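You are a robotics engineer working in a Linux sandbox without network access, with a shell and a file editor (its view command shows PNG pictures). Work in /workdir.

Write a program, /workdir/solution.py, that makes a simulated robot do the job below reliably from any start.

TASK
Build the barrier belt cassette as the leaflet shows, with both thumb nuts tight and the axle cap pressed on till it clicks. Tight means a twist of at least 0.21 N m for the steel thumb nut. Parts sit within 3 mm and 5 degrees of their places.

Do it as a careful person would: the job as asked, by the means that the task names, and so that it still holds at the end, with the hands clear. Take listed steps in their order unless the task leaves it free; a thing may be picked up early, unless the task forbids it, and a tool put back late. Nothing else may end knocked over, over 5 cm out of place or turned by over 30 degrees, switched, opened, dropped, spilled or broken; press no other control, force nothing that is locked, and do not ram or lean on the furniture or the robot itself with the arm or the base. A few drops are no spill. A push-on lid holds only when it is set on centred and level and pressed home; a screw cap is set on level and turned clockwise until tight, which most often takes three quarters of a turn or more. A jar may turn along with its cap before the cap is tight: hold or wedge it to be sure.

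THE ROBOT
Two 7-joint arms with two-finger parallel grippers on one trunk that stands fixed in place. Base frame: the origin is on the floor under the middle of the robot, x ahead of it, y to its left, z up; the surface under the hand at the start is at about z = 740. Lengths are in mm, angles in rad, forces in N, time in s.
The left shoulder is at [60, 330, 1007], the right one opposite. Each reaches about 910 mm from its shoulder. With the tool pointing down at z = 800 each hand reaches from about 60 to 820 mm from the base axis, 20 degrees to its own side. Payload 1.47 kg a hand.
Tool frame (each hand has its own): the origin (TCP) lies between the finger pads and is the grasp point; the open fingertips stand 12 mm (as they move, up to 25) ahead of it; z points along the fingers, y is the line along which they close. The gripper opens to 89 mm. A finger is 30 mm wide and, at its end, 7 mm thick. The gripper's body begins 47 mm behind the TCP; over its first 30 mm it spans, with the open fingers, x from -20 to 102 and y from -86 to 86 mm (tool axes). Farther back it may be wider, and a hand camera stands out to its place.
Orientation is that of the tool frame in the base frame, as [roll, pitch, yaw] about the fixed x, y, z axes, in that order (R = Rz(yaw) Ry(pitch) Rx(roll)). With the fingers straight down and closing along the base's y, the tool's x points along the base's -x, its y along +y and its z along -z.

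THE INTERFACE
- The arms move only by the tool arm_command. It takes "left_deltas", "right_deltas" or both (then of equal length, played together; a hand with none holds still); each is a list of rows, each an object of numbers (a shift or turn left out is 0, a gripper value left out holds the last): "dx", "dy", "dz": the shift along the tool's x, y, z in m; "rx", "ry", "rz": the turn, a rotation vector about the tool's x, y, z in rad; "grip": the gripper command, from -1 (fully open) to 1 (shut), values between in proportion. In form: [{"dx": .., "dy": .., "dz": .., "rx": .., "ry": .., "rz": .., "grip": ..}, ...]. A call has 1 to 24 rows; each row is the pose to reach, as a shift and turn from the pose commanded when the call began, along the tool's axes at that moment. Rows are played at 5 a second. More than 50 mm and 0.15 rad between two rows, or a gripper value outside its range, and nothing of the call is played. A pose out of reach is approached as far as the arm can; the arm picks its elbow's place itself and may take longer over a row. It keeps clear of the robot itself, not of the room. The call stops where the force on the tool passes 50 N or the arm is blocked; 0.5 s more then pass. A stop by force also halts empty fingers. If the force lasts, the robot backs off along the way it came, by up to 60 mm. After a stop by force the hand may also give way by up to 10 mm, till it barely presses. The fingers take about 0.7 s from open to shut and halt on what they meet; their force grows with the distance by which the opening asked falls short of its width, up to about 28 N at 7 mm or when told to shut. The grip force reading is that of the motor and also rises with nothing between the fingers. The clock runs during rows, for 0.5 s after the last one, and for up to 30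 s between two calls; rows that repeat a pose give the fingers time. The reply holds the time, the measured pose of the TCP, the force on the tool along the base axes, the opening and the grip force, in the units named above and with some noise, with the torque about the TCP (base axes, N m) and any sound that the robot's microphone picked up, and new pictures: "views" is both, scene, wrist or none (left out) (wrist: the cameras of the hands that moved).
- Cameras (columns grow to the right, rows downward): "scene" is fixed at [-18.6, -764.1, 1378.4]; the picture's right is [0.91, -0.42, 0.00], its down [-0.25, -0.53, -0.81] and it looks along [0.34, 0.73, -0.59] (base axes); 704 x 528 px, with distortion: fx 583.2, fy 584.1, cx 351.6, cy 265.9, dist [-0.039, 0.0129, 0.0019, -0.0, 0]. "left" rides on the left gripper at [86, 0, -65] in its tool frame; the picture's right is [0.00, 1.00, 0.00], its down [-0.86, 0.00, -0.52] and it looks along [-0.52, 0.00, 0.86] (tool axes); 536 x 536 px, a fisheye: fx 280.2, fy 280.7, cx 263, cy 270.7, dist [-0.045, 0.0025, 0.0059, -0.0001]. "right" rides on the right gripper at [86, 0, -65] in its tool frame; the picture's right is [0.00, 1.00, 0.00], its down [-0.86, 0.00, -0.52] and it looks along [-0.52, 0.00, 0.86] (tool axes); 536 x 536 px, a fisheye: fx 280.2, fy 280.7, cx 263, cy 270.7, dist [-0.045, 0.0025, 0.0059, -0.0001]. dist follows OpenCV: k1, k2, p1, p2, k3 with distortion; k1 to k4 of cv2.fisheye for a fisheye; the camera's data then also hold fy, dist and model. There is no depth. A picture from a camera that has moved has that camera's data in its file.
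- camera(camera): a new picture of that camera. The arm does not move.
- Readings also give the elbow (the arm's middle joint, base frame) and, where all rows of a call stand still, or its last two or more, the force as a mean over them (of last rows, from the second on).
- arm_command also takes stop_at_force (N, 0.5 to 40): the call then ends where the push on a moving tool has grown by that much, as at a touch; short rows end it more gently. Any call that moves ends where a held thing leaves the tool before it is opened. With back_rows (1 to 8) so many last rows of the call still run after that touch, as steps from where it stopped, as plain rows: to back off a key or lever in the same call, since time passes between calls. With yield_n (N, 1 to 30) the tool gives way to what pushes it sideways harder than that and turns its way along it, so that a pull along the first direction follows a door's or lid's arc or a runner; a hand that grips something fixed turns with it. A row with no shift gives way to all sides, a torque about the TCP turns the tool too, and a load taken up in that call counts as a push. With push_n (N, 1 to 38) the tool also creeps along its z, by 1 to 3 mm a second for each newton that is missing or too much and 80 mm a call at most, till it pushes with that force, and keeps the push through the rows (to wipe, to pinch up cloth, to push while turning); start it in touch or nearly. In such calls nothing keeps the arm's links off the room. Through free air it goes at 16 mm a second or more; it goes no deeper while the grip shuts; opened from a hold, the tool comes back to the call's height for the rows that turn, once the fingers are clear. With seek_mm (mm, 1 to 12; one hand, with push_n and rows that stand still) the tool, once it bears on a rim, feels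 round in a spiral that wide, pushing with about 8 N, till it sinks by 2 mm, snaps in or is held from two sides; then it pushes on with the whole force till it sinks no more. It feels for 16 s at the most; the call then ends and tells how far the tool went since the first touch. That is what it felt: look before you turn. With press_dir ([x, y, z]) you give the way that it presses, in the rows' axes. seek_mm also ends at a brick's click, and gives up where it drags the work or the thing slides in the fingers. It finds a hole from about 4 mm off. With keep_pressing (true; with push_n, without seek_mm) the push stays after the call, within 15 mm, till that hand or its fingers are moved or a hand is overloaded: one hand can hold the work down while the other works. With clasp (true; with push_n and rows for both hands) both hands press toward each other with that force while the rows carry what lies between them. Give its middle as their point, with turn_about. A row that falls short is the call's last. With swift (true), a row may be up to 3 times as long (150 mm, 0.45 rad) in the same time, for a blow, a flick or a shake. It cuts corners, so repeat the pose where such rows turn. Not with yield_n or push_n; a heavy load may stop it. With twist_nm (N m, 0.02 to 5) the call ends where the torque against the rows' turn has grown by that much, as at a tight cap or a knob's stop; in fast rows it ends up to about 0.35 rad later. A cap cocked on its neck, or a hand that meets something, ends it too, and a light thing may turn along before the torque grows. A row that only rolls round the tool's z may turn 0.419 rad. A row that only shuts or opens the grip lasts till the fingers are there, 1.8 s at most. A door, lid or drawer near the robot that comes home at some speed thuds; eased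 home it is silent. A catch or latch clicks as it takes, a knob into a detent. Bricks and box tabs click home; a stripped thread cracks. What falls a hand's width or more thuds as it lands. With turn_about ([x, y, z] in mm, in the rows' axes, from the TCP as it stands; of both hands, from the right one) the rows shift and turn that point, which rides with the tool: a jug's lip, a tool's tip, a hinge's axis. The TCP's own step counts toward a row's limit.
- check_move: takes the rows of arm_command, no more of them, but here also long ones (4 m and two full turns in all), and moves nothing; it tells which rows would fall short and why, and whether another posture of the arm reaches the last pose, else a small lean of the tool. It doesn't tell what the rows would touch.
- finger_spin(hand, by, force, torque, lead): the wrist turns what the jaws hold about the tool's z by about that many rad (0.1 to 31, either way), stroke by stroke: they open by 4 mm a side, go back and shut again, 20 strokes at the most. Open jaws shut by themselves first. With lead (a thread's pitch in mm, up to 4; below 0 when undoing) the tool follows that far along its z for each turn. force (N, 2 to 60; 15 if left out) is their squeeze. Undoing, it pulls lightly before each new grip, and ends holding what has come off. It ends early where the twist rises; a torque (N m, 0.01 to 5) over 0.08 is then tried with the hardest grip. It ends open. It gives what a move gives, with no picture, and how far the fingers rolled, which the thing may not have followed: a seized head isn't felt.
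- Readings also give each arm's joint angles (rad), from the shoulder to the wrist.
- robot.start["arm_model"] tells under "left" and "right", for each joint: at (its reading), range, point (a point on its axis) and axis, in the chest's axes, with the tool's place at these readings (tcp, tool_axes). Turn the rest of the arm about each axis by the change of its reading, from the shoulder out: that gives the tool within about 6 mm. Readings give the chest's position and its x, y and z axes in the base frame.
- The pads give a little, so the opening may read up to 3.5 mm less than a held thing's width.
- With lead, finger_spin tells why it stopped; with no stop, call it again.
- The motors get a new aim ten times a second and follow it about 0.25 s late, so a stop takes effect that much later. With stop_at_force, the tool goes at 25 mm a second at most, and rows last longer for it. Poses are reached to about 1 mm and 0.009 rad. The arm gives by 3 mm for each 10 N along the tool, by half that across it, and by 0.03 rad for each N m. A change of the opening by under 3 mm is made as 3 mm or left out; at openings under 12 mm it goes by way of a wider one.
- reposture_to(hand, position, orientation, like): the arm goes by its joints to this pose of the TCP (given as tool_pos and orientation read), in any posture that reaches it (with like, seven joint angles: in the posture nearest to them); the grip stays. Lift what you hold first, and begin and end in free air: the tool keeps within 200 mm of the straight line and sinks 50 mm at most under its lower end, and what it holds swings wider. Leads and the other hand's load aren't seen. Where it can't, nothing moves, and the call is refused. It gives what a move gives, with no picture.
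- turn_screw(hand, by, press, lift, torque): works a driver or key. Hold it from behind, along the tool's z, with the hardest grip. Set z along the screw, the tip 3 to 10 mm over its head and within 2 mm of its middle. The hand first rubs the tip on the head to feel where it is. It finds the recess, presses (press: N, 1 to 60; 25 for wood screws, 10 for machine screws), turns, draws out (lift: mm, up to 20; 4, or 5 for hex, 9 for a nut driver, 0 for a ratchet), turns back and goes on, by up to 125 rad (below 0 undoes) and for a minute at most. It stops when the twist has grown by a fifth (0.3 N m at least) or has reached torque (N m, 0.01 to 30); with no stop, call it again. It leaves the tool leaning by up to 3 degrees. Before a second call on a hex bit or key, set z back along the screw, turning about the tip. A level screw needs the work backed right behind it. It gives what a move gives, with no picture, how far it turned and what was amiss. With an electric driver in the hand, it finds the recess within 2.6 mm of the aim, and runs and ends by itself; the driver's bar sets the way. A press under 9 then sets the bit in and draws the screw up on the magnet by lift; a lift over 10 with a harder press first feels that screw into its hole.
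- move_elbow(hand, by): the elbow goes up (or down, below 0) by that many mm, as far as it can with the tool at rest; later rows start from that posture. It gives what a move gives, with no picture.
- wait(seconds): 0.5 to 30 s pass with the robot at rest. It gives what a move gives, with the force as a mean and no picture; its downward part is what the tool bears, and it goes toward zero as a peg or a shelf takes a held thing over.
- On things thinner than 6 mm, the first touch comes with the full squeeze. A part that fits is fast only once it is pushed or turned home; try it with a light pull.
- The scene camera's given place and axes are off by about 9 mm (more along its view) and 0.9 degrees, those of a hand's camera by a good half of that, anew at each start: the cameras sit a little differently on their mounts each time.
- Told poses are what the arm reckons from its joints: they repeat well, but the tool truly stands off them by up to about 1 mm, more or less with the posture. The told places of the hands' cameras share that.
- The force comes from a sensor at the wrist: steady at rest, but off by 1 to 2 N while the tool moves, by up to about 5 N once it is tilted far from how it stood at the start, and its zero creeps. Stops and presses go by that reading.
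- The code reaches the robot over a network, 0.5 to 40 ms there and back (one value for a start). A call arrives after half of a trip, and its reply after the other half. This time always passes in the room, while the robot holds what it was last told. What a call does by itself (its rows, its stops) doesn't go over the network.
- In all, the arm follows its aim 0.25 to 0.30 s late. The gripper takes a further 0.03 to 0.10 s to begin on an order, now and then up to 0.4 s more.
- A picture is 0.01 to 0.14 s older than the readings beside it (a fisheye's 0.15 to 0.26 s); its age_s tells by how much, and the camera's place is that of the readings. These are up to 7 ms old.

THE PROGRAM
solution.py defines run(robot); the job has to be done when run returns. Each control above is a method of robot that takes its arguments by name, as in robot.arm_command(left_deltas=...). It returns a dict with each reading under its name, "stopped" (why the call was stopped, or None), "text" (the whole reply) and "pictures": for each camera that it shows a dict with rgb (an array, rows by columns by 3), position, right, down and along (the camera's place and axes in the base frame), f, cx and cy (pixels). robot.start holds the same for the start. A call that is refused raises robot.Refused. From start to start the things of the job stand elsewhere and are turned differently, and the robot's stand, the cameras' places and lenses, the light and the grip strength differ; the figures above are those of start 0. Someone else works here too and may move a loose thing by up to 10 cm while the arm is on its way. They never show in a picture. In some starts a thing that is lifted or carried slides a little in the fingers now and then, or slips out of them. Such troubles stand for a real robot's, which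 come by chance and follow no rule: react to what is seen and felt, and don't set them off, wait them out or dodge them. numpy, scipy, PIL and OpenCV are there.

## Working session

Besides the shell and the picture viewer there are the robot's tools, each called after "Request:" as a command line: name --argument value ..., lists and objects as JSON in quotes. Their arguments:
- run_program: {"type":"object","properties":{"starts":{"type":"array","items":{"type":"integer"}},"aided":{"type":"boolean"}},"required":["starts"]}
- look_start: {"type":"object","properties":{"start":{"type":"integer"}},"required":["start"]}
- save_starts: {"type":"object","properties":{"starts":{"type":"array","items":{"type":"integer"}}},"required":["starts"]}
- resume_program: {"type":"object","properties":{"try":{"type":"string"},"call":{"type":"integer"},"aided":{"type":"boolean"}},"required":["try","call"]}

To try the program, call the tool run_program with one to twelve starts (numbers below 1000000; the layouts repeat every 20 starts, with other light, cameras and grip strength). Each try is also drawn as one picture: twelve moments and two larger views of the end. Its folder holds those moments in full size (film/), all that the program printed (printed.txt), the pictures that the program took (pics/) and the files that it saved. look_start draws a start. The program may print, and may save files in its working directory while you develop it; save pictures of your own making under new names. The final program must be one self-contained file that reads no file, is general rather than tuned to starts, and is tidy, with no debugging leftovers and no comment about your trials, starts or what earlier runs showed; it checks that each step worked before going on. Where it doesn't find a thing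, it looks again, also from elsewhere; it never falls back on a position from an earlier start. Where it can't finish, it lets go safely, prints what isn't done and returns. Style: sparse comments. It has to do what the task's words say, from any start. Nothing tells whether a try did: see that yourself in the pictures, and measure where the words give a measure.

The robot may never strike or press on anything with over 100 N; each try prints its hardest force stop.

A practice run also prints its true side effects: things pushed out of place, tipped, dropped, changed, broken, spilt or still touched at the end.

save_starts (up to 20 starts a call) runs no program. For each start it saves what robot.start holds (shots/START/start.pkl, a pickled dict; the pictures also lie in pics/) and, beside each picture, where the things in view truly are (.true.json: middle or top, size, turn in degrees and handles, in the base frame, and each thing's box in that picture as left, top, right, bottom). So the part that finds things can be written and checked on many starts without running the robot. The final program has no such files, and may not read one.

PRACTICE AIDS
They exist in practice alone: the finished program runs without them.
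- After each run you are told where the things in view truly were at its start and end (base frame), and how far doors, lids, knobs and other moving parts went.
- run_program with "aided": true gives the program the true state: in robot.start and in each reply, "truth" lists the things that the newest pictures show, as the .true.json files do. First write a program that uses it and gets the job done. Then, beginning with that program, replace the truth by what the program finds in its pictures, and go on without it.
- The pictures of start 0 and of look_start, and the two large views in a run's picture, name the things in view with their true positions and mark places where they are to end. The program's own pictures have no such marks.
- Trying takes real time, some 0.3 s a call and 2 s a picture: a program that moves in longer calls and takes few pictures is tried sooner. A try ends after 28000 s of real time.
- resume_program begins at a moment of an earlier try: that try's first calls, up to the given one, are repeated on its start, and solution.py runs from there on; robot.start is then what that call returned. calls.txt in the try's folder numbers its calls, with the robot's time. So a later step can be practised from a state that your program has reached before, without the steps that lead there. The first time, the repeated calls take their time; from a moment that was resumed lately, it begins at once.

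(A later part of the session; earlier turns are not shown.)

```bash
cd /workdir && ls && ls src && wc -l src/*.py && cat build.py && cat ed.py && cat lg
```

```text
base3.json
bench7.pkl
build.py
cal7.pkl
cand.pkl
crop.py
ed.py
fitlab.py
geo.py
he3.json
kin.py
lab.py
lg
m1.py
m2.py
m2b.py
m3.py
m4.json
m4.py
m5.json
m5.py
mini.py
pics
runs
sheet.py
shots
slides.py
solution.py
src
start0
t1.py
t10.py
t11.py
t12.py
t13.py
t14.py
t15.py
t16.py
t17.py
t18.py
t19.py
t2.py
t20.py
t21.py
t22.py
t3.py
t4.py
t5.py
t6.py
t7.py
t8.py
t9.py
tb
top.py
truth20.json
v
a_core.py
b_shapes.py
b_vision.py
c_arm.py
d_bench.py
dev.py
dev_gather.py
e_job.py
   86 src/a_core.py
  202 src/b_shapes.py
  219 src/b_vision.py
  126 src/c_arm.py
  189 src/d_bench.py
   86 src/dev.py
   34 src/dev_gather.py
  332 src/e_job.py
 1274 total
import sys,base64,zlib,pickle,glob
# build.py UNTIL [run done]
src=''.join(open(f'src/{n}.py').read() for n in ('a_core','b_shapes','b_vision','c_arm','d_bench','e_job'))
state=''
if len(sys.argv)>2:
    f=glob.glob(f'runs/{sys.argv[2]}*/**/state{int(sys.argv[3]):02d}.pkl',recursive=True)[0];raw=open(f,'rb').read()
    print(f,'resume at call',pickle.loads(raw)['calls']);state=base64.b64encode(zlib.compress(raw)).decode()
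open('solution.py','w').write(src+open('src/dev.py').read()+f'\nUNTIL={sys.argv[1]}\nSTATE={state!r}\n')
compile(open('solution.py').read(),'s','exec')
def sub(f,a,b):
    f='/workdir/src/'+f+'.py';s=open(f).read(); assert s.count(a)==1,(f,a,s.count(a)); open(f,'w').write(s.replace(a,b))
def between(f,a,b,new):
    f='/workdir/src/'+f+'.py';s=open(f).read(); assert s.count(a)==1,(f,a,s.count(a)); i=s.index(a);j=s.index(b,i) if b else len(s); open(f,'w').write(s[:i]+new+s[j:])
#!/bin/bash
# lg RUN width
for d in runs/$1; do echo "== $d"; sed "s/head pan.*//" $d/log.txt | grep -v '^ \|^Traceback\|^$\|> [a-z_]* *$\|> [a-z_]* *{' | awk '{k=$0; sub(/^\[[0-9]*\]/,"",k); if (k!=p) print; p=k}' | cut -c1-${2:-170}; done
```

```bash
cd /workdir && cat src/a_core.py src/b_shapes.py
```

```text
"""Builds the barrier belt cassette in the order of its leaflet.

Lengths are in mm and heights count from the table top. Poses are 4 x 4 matrices.
"""
from collections import namedtuple
from dataclasses import dataclass, field
from functools import cached_property
from itertools import product

import cv2
import numpy as np
from scipy import ndimage
from scipy.spatial import cKDTree
from scipy.spatial.transform import Rotation

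TABLE_Z = 740.0
FULL_GAP = 88.8
TURN = 2 * np.pi
deg = np.radians


class Failed(Exception):
    """A step did not work."""


# Poses

def shift(x=0.0, y=0.0, z=0.0):
    pose = np.eye(4)
    pose[:3, 3] = x, y, z
    return pose


def spin(x=0.0, y=0.0, z=0.0):
    pose = np.eye(4)
    pose[:3, :3] = cv2.Rodrigues(np.array([x, y, z], float))[0]
    return pose


def nudge(six):
    return shift(*six[:3]) @ spin(*six[3:6])


def six_of(pose):
    return np.r_[pose[:3, 3], Rotation.from_matrix(pose[:3, :3]).as_rotvec()]


def inverse(pose):
    return np.linalg.inv(pose)


def carry(pose, points):
    return np.asarray(points, float) @ pose[:3, :3].T + pose[:3, 3]


def flat(x, y, yaw=0.0, z=0.0):
    return shift(x, y, z) @ spin(z=yaw)


def yaw_of(pose):
    return np.arctan2(-pose[0, 1], pose[1, 1])


def apart(a, b):
    return float(np.hypot(*(a[:2, 3] - b[:2, 3])))


def raised(pose, by):
    return shift(z=by) @ pose


def at_height(pose, z):
    return raised(pose, z - pose[2, 3])


DOWN = spin(y=np.pi)


def camera_over(x, y, yaw, height):
    """The upright tool pose that puts the hand camera above a point."""
    return flat(x, y, yaw, height - 65) @ DOWN @ shift(x=-86)


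def tip_reach(gap):
    """How far the fingertips stand ahead of the TCP."""
    return np.sqrt(55 ** 2 - (gap / 2 - 9) ** 2) - 30


# Shapes

Solid = namedtuple('Solid', 'x y low high half_x half_y round')


def post(radius, high, low=0.0, x=0.0, y=0.0):
    return Solid(x, y, low, high, radius, radius, True)


def block(half_x, half_y, high, low=0.0, x=0.0, y=0.0):
    return Solid(x, y, low, high, half_x, half_y, False)


def ring(radius, z, count=16, x=0.0, y=0.0):
    """Edge points round a level circle, as rows of place and direction."""
    angle = (np.arange(count) + 0.5) * TURN / count
    cos, sin = np.cos(angle), np.sin(angle)
    return np.c_[x + radius * cos, y + radius * sin, np.full(count, z), -sin, cos, np.zeros(count)]


def line(start, end, count):
    start, way = np.array(start, float), np.subtract(end, start)
    share = (np.arange(count)[:, None] + 1) / (count + 1)
    return np.c_[start + share * way, np.tile(way / np.linalg.norm(way), (count, 1))]


def frame(half_x, half_y, z, count_x, count_y, x=0.0, y=0.0):
    corners = [(x + a * half_x, y + b * half_y, z) for a, b in ((-1, -1), (1, -1), (1, 1), (-1, 1), (-1, -1))]
    return np.vstack([line(corners[i], corners[i + 1], (count_x, count_y)[i % 2]) for i in range(4)])


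def move_edges(pose, edges):
    return np.c_[carry(pose, edges[:, :3]), edges[:, 3:] @ pose[:3, :3].T]


@dataclass
class Shape:
    """A thing in its own frame: its bulk, its edges, its round flanks, and the colours on and around it."""
    solids: list
    rims: list
    flanks: list = field(default_factory=list)
    spots: list = field(default_factory=list)
    ground: list = field(default_factory=list)

    def __add__(self, other):
        return Shape(self.solids + other.solids, self.rims + other.rims, self.flanks + other.flanks,
                     self.spots + other.spots, self.ground + other.ground)

    def moved(self, pose):
        """Its bulk and edges after a shift and quarter turns about z."""
        def move(solid):
            x, y, low = carry(pose, (solid.x, solid.y, solid.low))
            halves = np.abs(pose[:2, :2]) @ (solid.half_x, solid.half_y)
            return Solid(x, y, low, solid.high + pose[2, 3], *halves, solid.round)
        return Shape([move(solid) for solid in self.solids], [move_edges(pose, rim) for rim in self.rims],
                     [move(solid) for solid in self.flanks])

    @property
    def height(self):
        return max(solid.high for solid in self.solids)

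    @cached_property
    def cloud(self):
        """Points on its sides and tops."""
        points = []
        for x, y, low, high, half_x, half_y, is_round in self.solids:
            for scale, bottom in ((1, low), (0.5, high), (0, high)):
                a, b = scale * half_x + 0.01, scale * half_y + 0.01
                for z in np.arange(high, bottom - 0.1, -8):
                    points.append(ring(a, z, int(a) + 4, x, y) if is_round else
                                  frame(a, b, z, int(a / 3) + 1, int(b / 3) + 1, x, y))
        return np.vstack(points)[:, :3]

    def edges(self, eye):
        edges = list(self.rims)
        for solid in self.flanks:
            x, y = eye[0] - solid.x, eye[1] - solid.y
            spread = np.arccos(min(1, solid.half_x / np.hypot(x, y)))
            for angle in np.arctan2(y, x) + np.array([-spread, spread]):
                at = solid.x + solid.half_x * np.cos(angle), solid.y + solid.half_x * np.sin(angle)
                edges.append(line((*at, solid.low), (*at, solid.high), int((solid.high - solid.low) / 11) + 2))
        return np.vstack(edges)


class Outlined(Shape):
    """A shape whose faces look too much alike to show the edges between them."""

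    def edges(self, eye):
        edges = super().edges(eye)
        rays = edges[:, :3] - eye
        aside = np.cross(edges[:, 3:], rays)
        aside *= 0.6 / np.linalg.norm(aside, axis=1, keepdims=True)
        inner = np.all([blocked(edges[:, :3] + rays + side * aside, eye, self.solids, 0) for side in (-1, 1)], 0)
        return edges[~inner]


def blocked(points, eye, solids, margin=-0.15):
    """Which points the solids hide from the eye."""
    rays = eye - points
    rays = np.where(np.abs(rays) < 1e-6, 1e-6, rays)
    hidden = np.zeros(len(points), bool)
    for solid in solids:
        low = np.array([solid.x - solid.half_x, solid.y - solid.half_y, solid.low]) - margin
        high = np.array([solid.x + solid.half_x, solid.y + solid.half_y, solid.high]) + margin
        a, b = (low - points) / rays, (high - points) / rays
        enter, leave = np.minimum(a, b).max(1).clip(0), np.maximum(a, b).min(1).clip(None, 1)
        if solid.round:
            offset, level = points[:, :2] - (solid.x, solid.y), rays[:, :2]
            nearest = np.clip(-(offset * level).sum(1) / (level ** 2).sum(1), enter, np.maximum(enter, leave))
            leave[np.linalg.norm(offset + nearest[:, None] * level, axis=1) > solid.half_x + margin] = -1
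        hidden |= leave > enter
    return hidden


def gripper(gap):
    """The hand as boxes in the tool frame; the last two are the camera and its stalk."""
    tip, half = tip_reach(gap), gap / 2
    boxes = [block(24, 50.5, -47, -62, x=4), block(26, 50.5, -62, -80, x=3), block(29, 50.5, -80, -100, x=2),
             block(38, 50, -100, -260), block(12, 14, -82, -120, x=-42)]
    for side in (-1, 1):
        boxes += [block(15, 3.5, tip, tip - 42, y=side * (half + 3.5)),
                  block(8, 3, tip - 7, tip - 42, y=side * (half + 10)),
                  block(14, 8, tip - 42, tip - 54, y=side * (half + 11)),
                  block(7, 10, tip - 46, tip - 60, y=side * (half + 24)),
                  block(7, 19, tip - 60, tip - 96, y=side * (min(half, 34) + 33))]
    return boxes + [block(17, 14, -60, -100, x=88), block(22, 6, -85, -125, x=52)]


def clearance(tool, gap, points):
    """How far the hand at a pose stays from points; below zero if it meets them."""
    local = carry(inverse(tool), points)
    local = local[np.hypot(local[:, 0] - 20, local[:, 1]) < 130]
    least = 50.0
    for x, y, low, high, half_x, half_y, _ in gripper(gap):
        out = np.abs(local - (x, y, (low + high) / 2)) - (half_x, half_y, (high - low) / 2)
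        least = np.min(np.linalg.norm(out.clip(0), axis=1) + out.max(1).clip(None, 0), initial=least)
    return least


def disc(radius, bore, height, colour):
    shape = Shape([post(radius, height)], [ring(radius, height, 12 + 4 * int(radius / 4))],
                  spots=[(colour, ring(0.6 * radius + 0.3 * bore, height, 8))],
                  ground=[('table', ring(radius + 9, height, 12))])
    return shape + Shape([], [ring(bore, height, 12)], spots=[('dark', ring(1, height, 3))]) if bore else shape


def tube(radius, height, colour):
    return Shape([post(radius, height)], [ring(radius, height), ring(4.45, height, 12)], [post(radius, height)],
                 [(colour, ring(0.5 * radius + 2.3, height, 8)), ('dark', ring(2, height, 4))])


def slab(half_x, half_y, height, counts, foot, spots, ground, style=Shape):
    """A box that stands sunk up to the height of its foot."""
    corners = [(a * half_x, b * half_y) for a in (-1, 1) for b in (-1, 1)]
    rims = [frame(half_x, half_y, height, *counts), frame(half_x, half_y, foot, counts[0], 0 if foot else counts[1])]
    rims += [line((*at, foot), (*at, height), int(height / 15) + 2) for at in corners]
    return style([block(half_x, half_y, height)], rims, spots=spots, ground=ground)


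PLATE = 12.0
CORNERS = [(49, 49), (-49, -49), (49, -49), (-49, 49)]
STUDS = CORNERS[2:]
PINS = [(11, -51), (-11, -51)]
SLOTS = [flat(-52.3, 0, np.pi / 2), flat(0, 52.3), flat(52.3, 0, np.pi / 2)]
AXLE_TOP, ROD_TOP, STUD_TOP, PIN_TOP, SLOT_TOP, POCKET_TOP = 138.0, 114.0, 126.0, 96.0, 24.0, 15.0


def base_shape():
    rods = [(0, 0, AXLE_TOP)] + [(x, y, STUD_TOP if (x, y) in STUDS else ROD_TOP) for x, y in CORNERS]
    shape = Shape([block(59, 59, PLATE - 1)], [frame(59, 59, PLATE - 1, 16, 16)],
                  spots=[('grey', frame(38, 38, PLATE, 3, 3))], ground=[('table', frame(70, 70, 0, 3, 3))])
    for x, y, top in rods + [(x, y, PIN_TOP) for x, y in PINS]:
        shape += Shape([post(4, top - 2, PLATE, x, y)], [ring(2.9 if top == STUD_TOP else 2.2, top, 8, x, y)],
                       [post(3.9, top - 14, PLATE, x, y)])
    for slot in SLOTS:
        shape += Shape([block(40, 4.2, SLOT_TOP)], [frame(37.3, 2.45, SLOT_TOP, 8, 1)]).moved(slot)
        shape.spots.append(('dark', move_edges(slot, line((-37, 0, SLOT_TOP), (37, 0, SLOT_TOP), 6))))
    return shape + Shape([], [frame(7.6, 11.6, POCKET_TOP - 0.5, 2, 4, x) for x in (-25, 25)])


SHAPES = {
    'base': base_shape(),
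    'pad': slab(5.7, 9.8, 13.5, (5, 9), 0, [('brown', frame(4, 8, 13, 1, 3)), ('brown', frame(3, 7, 4, 1, 3))],
                [('table', ring(22, 7, 12))], Outlined),
    'bush': disc(11.9, 4.4, 14, 'grey'),
    'drum': disc(26.7, 4.7, 13.5, 'yellow'),
    'spool': disc(26.9, 4.3, 50.3, 'red') + Shape([], [ring(11.4, 50.3), ring(9, 50.3)],
                                                  spots=[('red', ring(22, 2, 8))]),
    'nut': disc(14.5, 4.1, 16.6, 'grey'),
    'cap': disc(10.8, 0, 15, 'red') + Shape([post(8.3, 17)], [ring(10.8, 0, 20)], spots=[('red', ring(7, 2, 8))]),
    'roller': tube(8.3, 88, 'yellow'),
    'pillar': tube(7.7, 93.5, 'grey'),
    'panel': slab(36.7, 1.9, 92, (12, 5), 12, [('dark', line((-41, 0, z), (41, 0, z), 9)) for z in (91, 55, 20)],
                  [('brown', frame(30, 14, 0, 4, 0))]),
    'lid': Shape([block(60, 60, 6), post(15.7, 20)],
                 [frame(60, 60, 6, 12, 12), ring(15.7, 20), ring(4.85, 20, 12)]
                 + [ring(4.9, 6, 8, x, y) for x, y in CORNERS],
                 spots=[('blue', frame(45, 45, 6, 3, 3))], ground=[('table', frame(70, 70, 0, 3, 3))]),
}
HELD_SHAPES = {**SHAPES, 'panel': SHAPES['panel'] + Shape([], [frame(36.7, 1.9, 0, 0, 7)])}
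```

```bash
cd /workdir && cat src/b_vision.py
```

```text
# Vision

def ramp(value, zero, one):
    return np.clip((value - zero) / (one - zero), 0, 1)


def sample(image, pixels):
    rows = pixels.reshape(len(pixels), -1, 2).astype(np.float32)
    values = cv2.remap(image, rows, None, cv2.INTER_LINEAR)
    return values.reshape(pixels.shape[:-1] + image.shape[2:])


class View:
    """One picture of a hand camera."""

    def __init__(self, picture, arm):
        self.arm, self.hand, self.gap = arm, arm.pose, arm.gap
        self.told = shift(*np.subtract(picture['position'], (0, 0, TABLE_Z)))
        axes = np.array([picture['right'], picture['down'], picture['along']], float).T
        self.told[:3, :3] = Rotation.from_matrix(axes).as_matrix()
        self.focal = np.array([picture['f'], picture['fy']])
        self.centre = np.array([picture['cx'], picture['cy']])
        self.lens = np.r_[picture['dist'][::-1], 1]
        self.image = cv2.GaussianBlur(np.asarray(picture['rgb'], np.float32), (0, 0), 0.6)
        self.colours = self.classify()

    @property
    def eye(self):
        return self.told @ self.arm.mount

    def classify(self):
        """How well each pixel matches each colour, judged against the table's own."""
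        red, green, blue = cv2.split(np.log(cv2.GaussianBlur(self.image, (0, 0), 0.7) + 8))
        warm, cool, light = red - green, blue - green, np.maximum(red, green)
        table = (warm < -0.13) & (cool - warm > 0.1) & (cool < 0.2) & (light > 4)
        if table.sum() < 500:
            raise Failed('the table is not in view')
        teal = np.median(warm[table])
        warm, cool, light = warm - teal, cool - np.median(cool[table]), light - np.median(light[table])
        return {
            'table': ramp(warm, 0.18, 0.11) * ramp(np.abs(cool), 0.17, 0.09) * ramp(light, -0.9, -0.7),
            'grey': ramp(warm, 0.1, 0.18) * ramp(warm, 0.5, 0.4) * ramp(np.abs(cool), 0.2, 0.13) * ramp(light, -0.7, -0.5),
            'brown': ramp(warm, 0.34, 0.44) * ramp(warm, 0.9, 0.8) * ramp(cool, -0.1, -0.17) * ramp(cool, -0.58, -0.45),
            'yellow': ramp(cool, -0.35, -0.5),
            'red': ramp(warm, 0.75, 0.95),
            'blue': ramp(cool, 0.15, 0.28),
            'dark': ramp(light, -0.1, -0.5),
        }

    def pixels(self, seen):
        """Projects points given in the camera's frame."""
        off = np.hypot(seen[..., 0], seen[..., 1]) + 1e-9
        angle = np.arctan2(off, seen[..., 2])
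        return seen[..., :2] * (angle * np.polyval(self.lens, angle ** 2) / off)[..., None] * self.focal + self.centre

    def project(self, points):
        return self.pixels(carry(inverse(self.eye), points))

    def inside(self, pixels):
        size = self.image.shape[0]
        return (np.abs(pixels - size / 2).max(-1) < size / 2 - 5) & (np.linalg.norm(pixels - size / 2, axis=-1) < 0.53 * size)

    def shows(self, points, things=()):
        """Which points are in the picture and hidden neither by the hand nor by the (shape, pose) things."""
        eye = self.eye[:3, 3]
        shown = self.inside(self.project(points))
        for solids, pose, margin in [(gripper(self.gap)[:-2], self.hand, 0.8)] + [
                (shape.solids, pose, -0.15) for shape, pose in things]:
            local = inverse(pose)
            shown &= ~blocked(carry(local, points), carry(local, eye), solids, margin)
        return shown

    def nearest_edges(self, seen, width):
        """For model edges in the camera's frame: the picture's edge next to each, its normal, and if there is one."""
        at = self.pixels(seen[:, :3])
        along = self.pixels(seen[:, :3] + 0.1 * seen[:, 3:]) - at
        along /= np.linalg.norm(along, axis=1, keepdims=True) + 1e-9
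        across = along[:, ::-1] * (-1, 1)
        offsets = np.arange(-width - 1.5, width + 1.51, 0.25)
        lanes = at[:, None] + offsets[:, None] * across[:, None]
        profile = sum(sample(self.image, lanes + step * along[:, None]) for step in (-1, 0, 1)) / 3
        slope = np.linalg.norm(profile[:, 6:] - profile[:, :-6], axis=2)
        before, middle, after = slope[:, :-2], slope[:, 1:-1], slope[:, 2:]
        offsets = offsets[4:-4]
        merit = ((middle >= before) & (middle > after)) * middle * np.exp(-0.5 * (offsets / width) ** 2)
        best = np.arange(len(at)), merit.argmax(1)
        bend = np.minimum(before[best] - 2 * middle[best] + after[best], -1e-6)
        offset = offsets[best[1]] + 0.125 * np.clip((before[best] - after[best]) / bend, -2, 2)
        return at + offset[:, None] * across, across, merit.max(1) > 11


Sighting = namedtuple('Sighting', 'view shape place others', defaults=[()])


def fit(sightings, spread, widths=(4, 2.5, 1.5, 1.5), start=None):
    """Fits values, with the given spread about zero, so that each sighting's shape at place(values) lies on
    the picture's edges. Returns them and, for each sighting, the share of its edges that were found."""
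    spread = np.array(spread, float)
    values = np.zeros(len(spread)) if start is None else np.array(start, float)
    for width in widths:
        pairs = []
        for view, shape, place, others in sightings:
            pose = place(values)
            edges = shape.edges(carry(inverse(pose), view.eye[:3, 3]))
            edges = edges[view.shows(carry(pose, edges[:, :3]), [(shape, pose), *others])]
            if len(edges) < 6:
                return values, np.zeros(len(sightings))
            lens = inverse(view.eye)
            pairs.append((view, place, lens, edges[:, :3], *view.nearest_edges(move_edges(lens @ pose, edges), width)))

        def misses(trial):
            return [((view.pixels(carry(lens @ place(trial), points)) - target) * across).sum(1)
                    for view, place, lens, points, target, across, _ in pairs]

        found = np.concatenate([pair[-1] for pair in pairs])
        miss = np.concatenate(misses(values))
        slopes = np.array([np.concatenate(misses(values + step)) - miss for step in np.diag(spread * 0.01)]).T / 0.01
        change = np.zeros(len(values))
        for scale in np.geomspace(width, max(0.35, width / 6), 6):
            weight = found / (1 + ((miss + slopes @ change) / scale) ** 2) / max(0.6, width / 3) ** 2
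            change = -np.linalg.solve(slopes.T @ (weight[:, None] * slopes) + np.eye(len(values)),
                                      slopes.T @ (weight * miss) + values / spread)
        values = values + change * spread
    return values, np.array([np.mean(pair[-1] & (np.abs(miss) < 0.9)) for pair, miss in zip(pairs, misses(values))])


def refine(view, shape, pose, others=(), spread=(5, 5, 0.1, 0.5), widths=(4, 2.5, 1.5, 1.5)):
    """Fits x, y, yaw and height of a standing thing."""
    def place(values):
        return pose @ flat(*values)
    values, support = fit([Sighting(view, shape, place, others)], spread, widths)
    return place(values), support[0]


def colour_match(view, shape, pose, others=()):
    """The worst share of a group of the shape's spots that have their colour."""
    shares = [1.0]
    for groups, hiding, unseen in ((shape.spots, others, 0.0), (shape.ground, [(shape, pose), *others], 1.0)):
        for colour, spots in groups:
            points = carry(pose, spots[:, :3])
            points = points[view.shows(points, hiding)]
            enough = len(points) >= len(spots) / 3
            shares.append(sample(view.colours[colour], view.project(points)).mean() if enough else unseen)
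    return min(shares)


def candidates(view, shape, around, reach, yaws, step=2.0, count=4):
    """The likeliest poses of a standing shape within reach of a pose, by edge directions and colours."""
    edges = np.vstack(shape.rims)
    edges = edges[np.abs(edges[:, 5]) < 0.5][::len(edges) // 130 + 1]
    spots = shape.spots + shape.ground
    probes = [(None, edges, 1)] + [(colour, points, 1 / len(spots)) for colour, points in spots]
    inner = int(reach / step)
    border = int(max(np.hypot(*points[:, :2].T).max() for _, points, _ in probes) / step) + 2
    axis = np.arange(-inner - border, inner + border + 1) * step
    grid = np.stack(np.meshgrid(axis, axis, [0], indexing='ij'), -1)[:, :, 0] + around[:3, 3]
    planes, layers = {}, {}

    def layer(z, channel):
        if z not in planes:
            pixels = view.project(grid + (0, 0, z))
            scale = step * view.focal[0] / max(view.eye[2, 3] - around[2, 3] - z, 50)
            image = np.log(sample(cv2.GaussianBlur(view.image, (0, 0), 0.4 * scale), pixels) + 20)
            dx, dy = np.gradient(image, axis=(0, 1))
            tensor = np.dstack([(dx * dx - dy * dy).sum(2), 2 * (dx * dy).sum(2)])
            tensor *= (view.inside(pixels) / ((dx * dx + dy * dy).sum(2) + 0.012))[..., None]
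            planes[z] = pixels, cv2.GaussianBlur(tensor, (0, 0), 0.6)
        if (z, channel) not in layers:
            pixels, tensor = planes[z]
            layers[z, channel] = (sample(view.colours[channel], pixels) if channel in view.colours else
                                  tensor @ np.float32([-np.cos(channel * TURN / 12), -np.sin(channel * TURN / 12)]))
        return layers[z, channel]

    scores = np.zeros((len(yaws), 2 * inner + 1, 2 * inner + 1), np.float32)
    for score, yaw in zip(scores, yaws):
        for colour, part, weight in probes:
            total = np.zeros_like(score)
            for x, y, z, tx, ty, _ in move_edges(spin(z=yaw), part):
                i, j = border + round(x / step), border + round(y / step)
                channel = colour or round(np.arctan2(ty, tx) * 12 / np.pi) % 12
                total += layer(round(z), channel)[i:i + len(score), j:j + len(score)]
            score += total * (weight / len(part))
    best, found = scores.max(0), []
    for _ in range(count):
        i, j = np.unravel_index(best.argmax(), best.shape)
        x, y, z = grid[border + i, border + j]
        found.append((flat(x, y, yaws[scores[:, i, j].argmax()], z), best[i, j]))
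        cv2.circle(best, (int(j), int(i)), int(16 / step), -1, -1)
    return found


def best_quarter(views, shape, pose):
    """Settles which way round a nearly square thing stands."""
    turns = [pose @ spin(z=quarter * TURN / 4) for quarter in range(4)]
    return max(turns, key=lambda turned: sum(refine(view, shape, turned, widths=(1.5,))[1] for view in views))


def calibrate(views, far_views, shape, around):
    """Finds how the camera sits on its mount from views of one thing. Returns the thing's pose and support."""
    arm = views[0].arm
    arm.mount = np.eye(4)
    poses = [candidates(view, shape, around, 36, np.arange(120) * TURN / 120, count=1)[0][0] for view in views]
    poses = [refine(view, shape, pose, spread=(5, 5, 0.05, 10), widths=(5, 4, 3, 2))[0]
             for view, pose in zip(views, poses)]
    terms = np.vstack([np.c_[np.eye(3)[:, :2], -view.told[:3, :3]] for view in views])
    x, y, *offset = np.linalg.lstsq(terms, np.concatenate([pose[:3, 3] for pose in poses]), rcond=None)[0]
    arm.mount = shift(*offset)
    pose = best_quarter(views, shape, flat(x, y, yaw_of(poses[0])))

    def placer(eye):
        return lambda values: eye @ inverse(nudge(values)) @ inverse(eye) @ pose @ flat(*values[6:])

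    for used in (views, views + [view for view in far_views if apart(view.eye, pose) < 330]):
        values, support = fit([Sighting(view, shape, placer(view.eye)) for view in used],
                              (3, 3, 3, 0.01, 0.01, 0.01, 3, 3, 0.05), (3, 2, 1.5, 1.5))
        arm.mount, pose = arm.mount @ nudge(values), pose @ flat(*values[6:])
    return pose, support[:len(views)].min()
```

```bash
cd /workdir && cat src/c_arm.py src/d_bench.py
```

```text
# Arms

class Arm:
    def __init__(self, robot, side, readings):
        self.robot, self.side, self.readings = robot, side, readings
        self.sign = 1 if side == 'left' else -1
        self.shoulder = np.array([60.0, 330.0 * self.sign])
        self.mount, self.aside = np.eye(4), 380.0
        self.resync()

    def read(self, name):
        return np.array(self.readings[f'{self.side}_{name}'], float)

    @property
    def pose(self):
        pose = shift(*self.read('tool_pos') - (0, 0, TABLE_Z))
        pose[:3, :3] = Rotation.from_euler('xyz', self.read('orientation')).as_matrix()
        return pose

    @property
    def gap(self):
        return float(self.read('finger_gap'))

    @property
    def force(self):
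        """The force on the tool along its own axes."""
        return self.read('contact_force') @ self.pose[:3, :3]

    @property
    def torque(self):
        return self.read('torque') @ self.pose[:3, :3]

    def call(self, name, **arguments):
        reply = getattr(self.robot, name)(**arguments)
        self.readings.update(reply)
        return reply

    def resync(self):
        self.aim, self.samples = self.pose, 1

    def look(self):
        self.play([self.aim])
        picture = self.call('camera', camera=self.side)['pictures'][self.side]
        return View(picture, self)

    def reach(self, pose):
        """How far out from the shoulder the wrist stands."""
        return float(np.hypot(*(carry(pose, (0, 0, -247))[:2] - self.shoulder)))

    def bearing(self, pose):
        x, y = pose[:2, 3] - self.shoulder
        return np.arctan2(y, x)

    def roll(self, pose):
        """The wrist's turn, counted from its dead zone where the camera faces the shoulder."""
        return (yaw_of(pose) - self.bearing(pose)) % TURN

    def rolled(self, pose, roll):
        """The pose, turned about the upright to a roll."""
        return shift(*pose[:3, 3]) @ spin(z=roll - self.roll(pose)) @ shift(*-pose[:3, 3]) @ pose

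    def play(self, poses, gap=None, **options):
        """Plays poses as rows. Returns whether the arm got to the last one."""
        for first in range(0, len(poses), 24):
            part, rows = poses[first:first + 24], []
            for pose in part:
                six = six_of(inverse(self.aim) @ pose) / (1000, 1000, 1000, 1, 1, 1)
                rows.append(dict(zip(('dx', 'dy', 'dz', 'rx', 'ry', 'rz'), map(float, six))))
                if gap is not None:
                    rows[-1]['grip'] = float(np.clip(1 - 2 * gap / FULL_GAP, -1, 1))
            reply = self.call('arm_command', **{f'{self.side}_deltas': rows}, **options)
            miss = six_of(inverse(part[-1]) @ self.pose)
            if reply['stopped'] or 'now the measured one' in reply['text']:
                self.resync()
            else:
                self.aim = part[-1]
                if np.linalg.norm(self.read('contact_force')) < 3:
                    self.samples = min(self.samples + 1, 6)
                    self.aim = self.aim @ nudge(miss / self.samples)
            if reply['stopped'] or np.linalg.norm(miss[:3]) > 6 or np.linalg.norm(miss[3:]) > 0.06:
                return False
        return True

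    def path(self, start, goal, step=40.0):
        """A straight line whose turn keeps out of the wrist's dead zone."""
        turn = self.roll(goal) + self.bearing(goal) - self.roll(start) - self.bearing(start)
        direct = (turn + np.pi) % TURN - np.pi
        turn = direct if abs(direct) < 0.2 else turn
        rest = six_of(inverse(spin(z=turn) @ start) @ goal)[3:]
        way = goal[:3, 3] - start[:3, 3]
        count = int(np.ceil(max(1, np.linalg.norm(way) / step, (abs(turn) + np.linalg.norm(rest)) / 0.13)))
        poses = []
        for share in np.arange(1, count + 1) / count:
            poses.append(spin(z=turn * share) @ start @ spin(*rest * share))
            poses[-1][:3, 3] = start[:3, 3] + way * share
        return poses

    def go(self, *goals, step=40.0, gap=None, **options):
        poses = [self.aim]
        for goal in goals:
            poses += self.path(poses[-1], goal, step)
        return self.play(poses[1:] + poses[-1:], gap, **options)

    def set_gap(self, gap):
        self.play([self.aim] * 2, gap)

    def rise(self, height):
        if self.aim[2, 3] < height - 5:
            self.go(at_height(self.aim, height))

    def swing(self, goal):
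        """Goes by the joints into the plain elbow-up posture."""
        like = [-self.sign * self.bearing(goal), -0.2, 0, 2.1, 0, 1.2, self.sign * (self.roll(goal) - np.pi)]
        try:
            self.call('reposture_to', hand=self.side, position=(goal[:3, 3] + (0, 0, TABLE_Z)).tolist(),
                      orientation=Rotation.from_matrix(goal[:3, :3]).as_euler('xyz').tolist(),
                      like=[float(angle) for angle in like])
        except self.robot.Refused:
            return self.go(goal)
        self.resync()
        return np.linalg.norm(self.pose[:3, 3] - goal[:3, 3]) < 5

    def park(self):
        return self.swing(flat(390, self.aside * self.sign, np.pi, 400) @ DOWN)


# The parts and their places

Hold = namedtuple('Hold', 'tool width')


def grasp(width, tip, turn=0, tilt=0, roll=0, off=0):
    """The tool's pose on a part, with the fingertips at a height over the part's foot. Angles in degrees."""
    lean = spin(x=deg(roll)) @ spin(y=deg(tilt))
    return Hold(flat(0, 0, deg(turn), tip) @ DOWN @ lean @ shift(-off, 0, -tip_reach(width)), width)


Kind = namedtuple('Kind', 'turns foot merit holds')
ROUND = 24
KINDS = {
    'pad': Kind(2, 0, 0.6, [grasp(20, 5), grasp(12, 5, 90)]),
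    'bush': Kind(ROUND, 0, 1.35, [grasp(23.8, 2)]),
    'drum': Kind(ROUND, 0, 0.8, [grasp(54, 2)]),
    'roller': Kind(ROUND, 12, 0.9, [grasp(16.6, 64)]),
    'spool': Kind(ROUND, 0, 0.6, [grasp(55.5, 35)]),
    'pillar': Kind(ROUND, 12, 0.9, [grasp(15.6, 64)]),
    'panel': Kind(2, 12, 0.5, [grasp(4, 71)]),
    'lid': Kind(4, 0, 0.8, [grasp(31.4, 7.5, turn) for turn in (0, 30, 60)]),
    'nut': Kind(ROUND, 0, 1.2, [grasp(29, 3)]),
    'cap': Kind(ROUND, 0, 0.8, [grasp(22, 2)]),
}

Step = namedtuple('Step', 'kind seat entry hold', defaults=[None])
STEPS = [
    # The hand only fits between the rods if it takes a pad across its corners.
    Step('pad', shift(25, 0, PLATE), POCKET_TOP, grasp(23.3, 9.5, 32, 11, 2.4, -1)),
    Step('pad', shift(-25, 0, PLATE), POCKET_TOP, grasp(23.3, 10, 147, 9.45, -2.4, -0.3)),
    Step('bush', shift(z=PLATE), AXLE_TOP),
    Step('drum', shift(z=26), AXLE_TOP),
    *(Step('roller', shift(*at, PLATE), PIN_TOP) for at in PINS),
    Step('spool', shift(z=39.5), AXLE_TOP),
    Step('bush', shift(z=89.5), AXLE_TOP),
    *(Step('pillar', shift(*at, PLATE), STUD_TOP if at in STUDS else ROD_TOP) for at in CORNERS),
    *(Step('panel', raised(slot, PLATE), SLOT_TOP) for slot in SLOTS),
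    Step('lid', shift(z=105.5), AXLE_TOP - 1),
    *(Step('nut', shift(*at, 111.5), STUD_TOP) for at in STUDS),
    Step('cap', shift(z=125.5), AXLE_TOP),
]


@dataclass(eq=False)
class Thing:
    kind: str
    pose: np.ndarray
    merit: float = 0.0

    @property
    def shape(self):
        return SHAPES[self.kind]

    @property
    def cloud(self):
        return carry(self.pose, self.shape.cloud)


def sight(view, kind, around, reach, others=(), count=6):
    """The parts of a kind that a view seems to show, the surest first; a merit over 1 is a find."""
    shape, (turns, foot, merit, _) = SHAPES[kind], KINDS[kind]
    yaws = [0] if turns == ROUND else np.arange(0, TURN / turns, deg(15 if kind == 'pad' else 5))
    things = []
    for pose, score in candidates(view, shape, shift(*around[:2, 3], foot), reach, yaws, count=count):
        pose, support = refine(view, shape, pose, others, (3, 3, 0.1 if turns < ROUND else 1e-4, 0.3), (2.5, 1.5))
        things.append(Thing(kind, at_height(pose, foot), score * support * colour_match(view, shape, pose, others) / merit))
    return sorted(things, key=lambda thing: -thing.merit)


def overlap(a, b):
    """Whether two sightings claim the same room."""
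    return any(np.hypot(*(one.cloud[:, :2] - other.pose[:2, 3]).T).min() < 14 for one, other in ((a, b), (b, a)))


def carve(views):
    """Points on whatever stands on or beside the table: all room through which no view saw the table."""
    grid = np.stack(np.meshgrid(np.arange(100, 900, 10), np.arange(-800, 700, 10), np.arange(0, 260, 20),
                                indexing='ij'), -1).astype(float)
    free = np.zeros(grid.shape[:3], bool)
    for view in views:
        ground = np.maximum(view.colours['table'], view.colours['brown']) > 0.5
        ground = ndimage.binary_opening(ground, iterations=2).astype(np.float32)
        free |= sample(ground, view.project(grid)) > 0.5
    before_table = (np.cumsum(free[:, :, 0], axis=0) == 0) & free[:, :, 0].any(0)
    solid = (np.cumsum(free, axis=2) == 0) & ~before_table[..., None]
    return grid[solid & ~ndimage.binary_erosion(solid, border_value=1)]


class Bench:
    """What is known about the table: the loose parts, the cassette so far, and the rest."""

    def __init__(self):
        self.things, self.clutter = [], np.zeros((0, 3))
        self.base, self.built, self.todo = None, SHAPES['base'], list(STEPS)

    def register(self, views):
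        """Takes in the parts that views show; what they should have shown and don't ranks last."""
        seen = []
        for view in views:
            middle = shift(*view.eye[:3, 3] - 50 * view.hand[:3, 0])
            for thing in self.things:
                thing.merit = min(thing.merit, 0.8) if apart(thing.pose, middle) < 160 else thing.merit
            for kind in {step.kind for step in self.todo}:
                seen += [thing for thing in sight(view, kind, middle, 230) if thing.merit > 0.8]
        ranked, self.things = sorted(seen + self.things, key=lambda thing: -thing.merit), []
        for thing in ranked:
            if (len(self.stock(thing.kind)) < sum(step.kind == thing.kind for step in self.todo)
                    and apart(thing.pose, self.base) > 65 and not any(overlap(thing, other) for other in self.things)):
                self.things.append(thing)

    def stock(self, kind):
        return [thing for thing in self.things if thing.kind == kind]

    def map_clutter(self, views):
        points = carve(views)
        known = np.vstack([carry(self.base, self.built.cloud)] + [thing.cloud for thing in self.things])
        self.clutter = points[cKDTree(known[:, :2]).query(points[:, :2])[0] > 24]

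    def around(self, thing):
        """The things near one, as (shape, pose)."""
        near = [(other.shape, other.pose) for other in self.things if other is not thing] + [(self.built, self.base)]
        return [(shape, pose) for shape, pose in near if apart(pose, thing.pose) < 220]

    def room(self, tool, gaps, others):
        """A rating of the room that the hand has at a pose."""
        points = np.vstack([np.zeros((0, 3))] + [carry(pose, shape.cloud) for shape, pose in others])
        return (2 * min(12, *(clearance(tool, gap, points) for gap in gaps))
                + min(20, clearance(tool, max(gaps), self.clutter)))

    def follow(self, thing, view):
        """Corrects a part's pose from a view. Returns whether it is still about where it was."""
        others, turns = self.around(thing), KINDS[thing.kind].turns
        near = sight(view, thing.kind, thing.pose, 24, others, 2)[0].pose
        turn = (yaw_of(near) - yaw_of(thing.pose) + np.pi / turns) % (TURN / turns) - np.pi / turns
        starts = thing.pose, shift(*near[:3, 3]) @ spin(z=yaw_of(thing.pose) + turn * (turns < ROUND))
        spread = 3, 3, 0.05 if turns < ROUND else 1e-4, 0.3
        pose, support = max((refine(view, thing.shape, start, others, spread) for start in starts), key=lambda found: found[1])
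        colour = colour_match(view, thing.shape, pose, others)
        log('  follow', pose, support, colour)  #DEV
        if support < 0.45 or colour < 0.3:
            return False
        thing.pose = at_height(pose, KINDS[thing.kind].foot)
        return True

    def follow_base(self, view, others=()):
        """Corrects the base's pose from a view. Returns whether it was seen."""
        pose, support = refine(view, self.built, self.base, others, (3, 3, 0.03, 0.6))
        if support < 0.5:
            log('  base?', pose, support)  #DEV
            yaws = yaw_of(self.base) + deg(np.arange(-44, 45, 4))
            pose = candidates(view, self.built, self.base, 120, yaws, count=1)[0][0]
            pose, support = refine(view, self.built, pose, others, (3, 3, 0.05, 0.6))
        if support < 0.5:
            return False
        bare = Shape(self.built.solids, SHAPES['base'].rims, SHAPES['base'].flanks)
        self.base, own = refine(view, bare, pose, others, (1, 1, 0.01, 0.3), (1.5, 1.5))
        log('  base', pose, support, self.base, own)  #DEV
        return True

    def follow_seat(self, view, seat, others):
        """Corrects the base's pose from close by, so that it is right at one seat whatever the camera's tilt."""
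        def place(values):
            return self.base @ seat @ nudge(values) @ inverse(seat)
        values, support = fit([Sighting(view, self.built, place, others)], (1.5, 1.5, 1, 0.006, 0.006, 0.01))
        log('  seat', values * (1, 1, 1, 57, 57, 57), support)  #DEV
        if support[0] > 0.5:
            self.base = place(values * (1, 1, 1, 0, 0, 1))

    def follow_held(self, view, kind, held):
        """A part's pose in the fingers, from a view. It can slide and turn between them, but not leave their middle."""
        pivot = shift(z=tip_reach(view.gap) - 5)

        def moved(values):
            return pivot @ nudge(values) @ inverse(pivot) @ held

        sighting = Sighting(view, HELD_SHAPES[kind], lambda values: view.hand @ moved(values), [(self.built, self.base)])
        twist = {'pad': 0.01, 'lid': 0.03}.get(kind, 0.003)
        values, support = fit([sighting], (1.2, 0.5, 0.1, 0.003, 0.005, twist))
        log('  held', values * (1, 1, 1, 57, 57, 57), support)  #DEV
        free, support = fit([sighting], (3, 0.5, 3, 0.003, 0.06, twist), (8, 5, 3, 2, 1.5, 1.5))  #DEV
        log('  free', free * (1, 1, 1, 57, 57, 57), support, 'foot', view.hand @ held)  #DEV
        if kind == 'pad':
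            # The hand has no room to make up for a pad's tilt.
            change = inverse(held) @ moved(values)
            return held @ flat(*change[:2, 3], yaw_of(change), change[2, 3])
        return moved(values * (1, 1, 1, 0, 1, kind == 'lid'))
```

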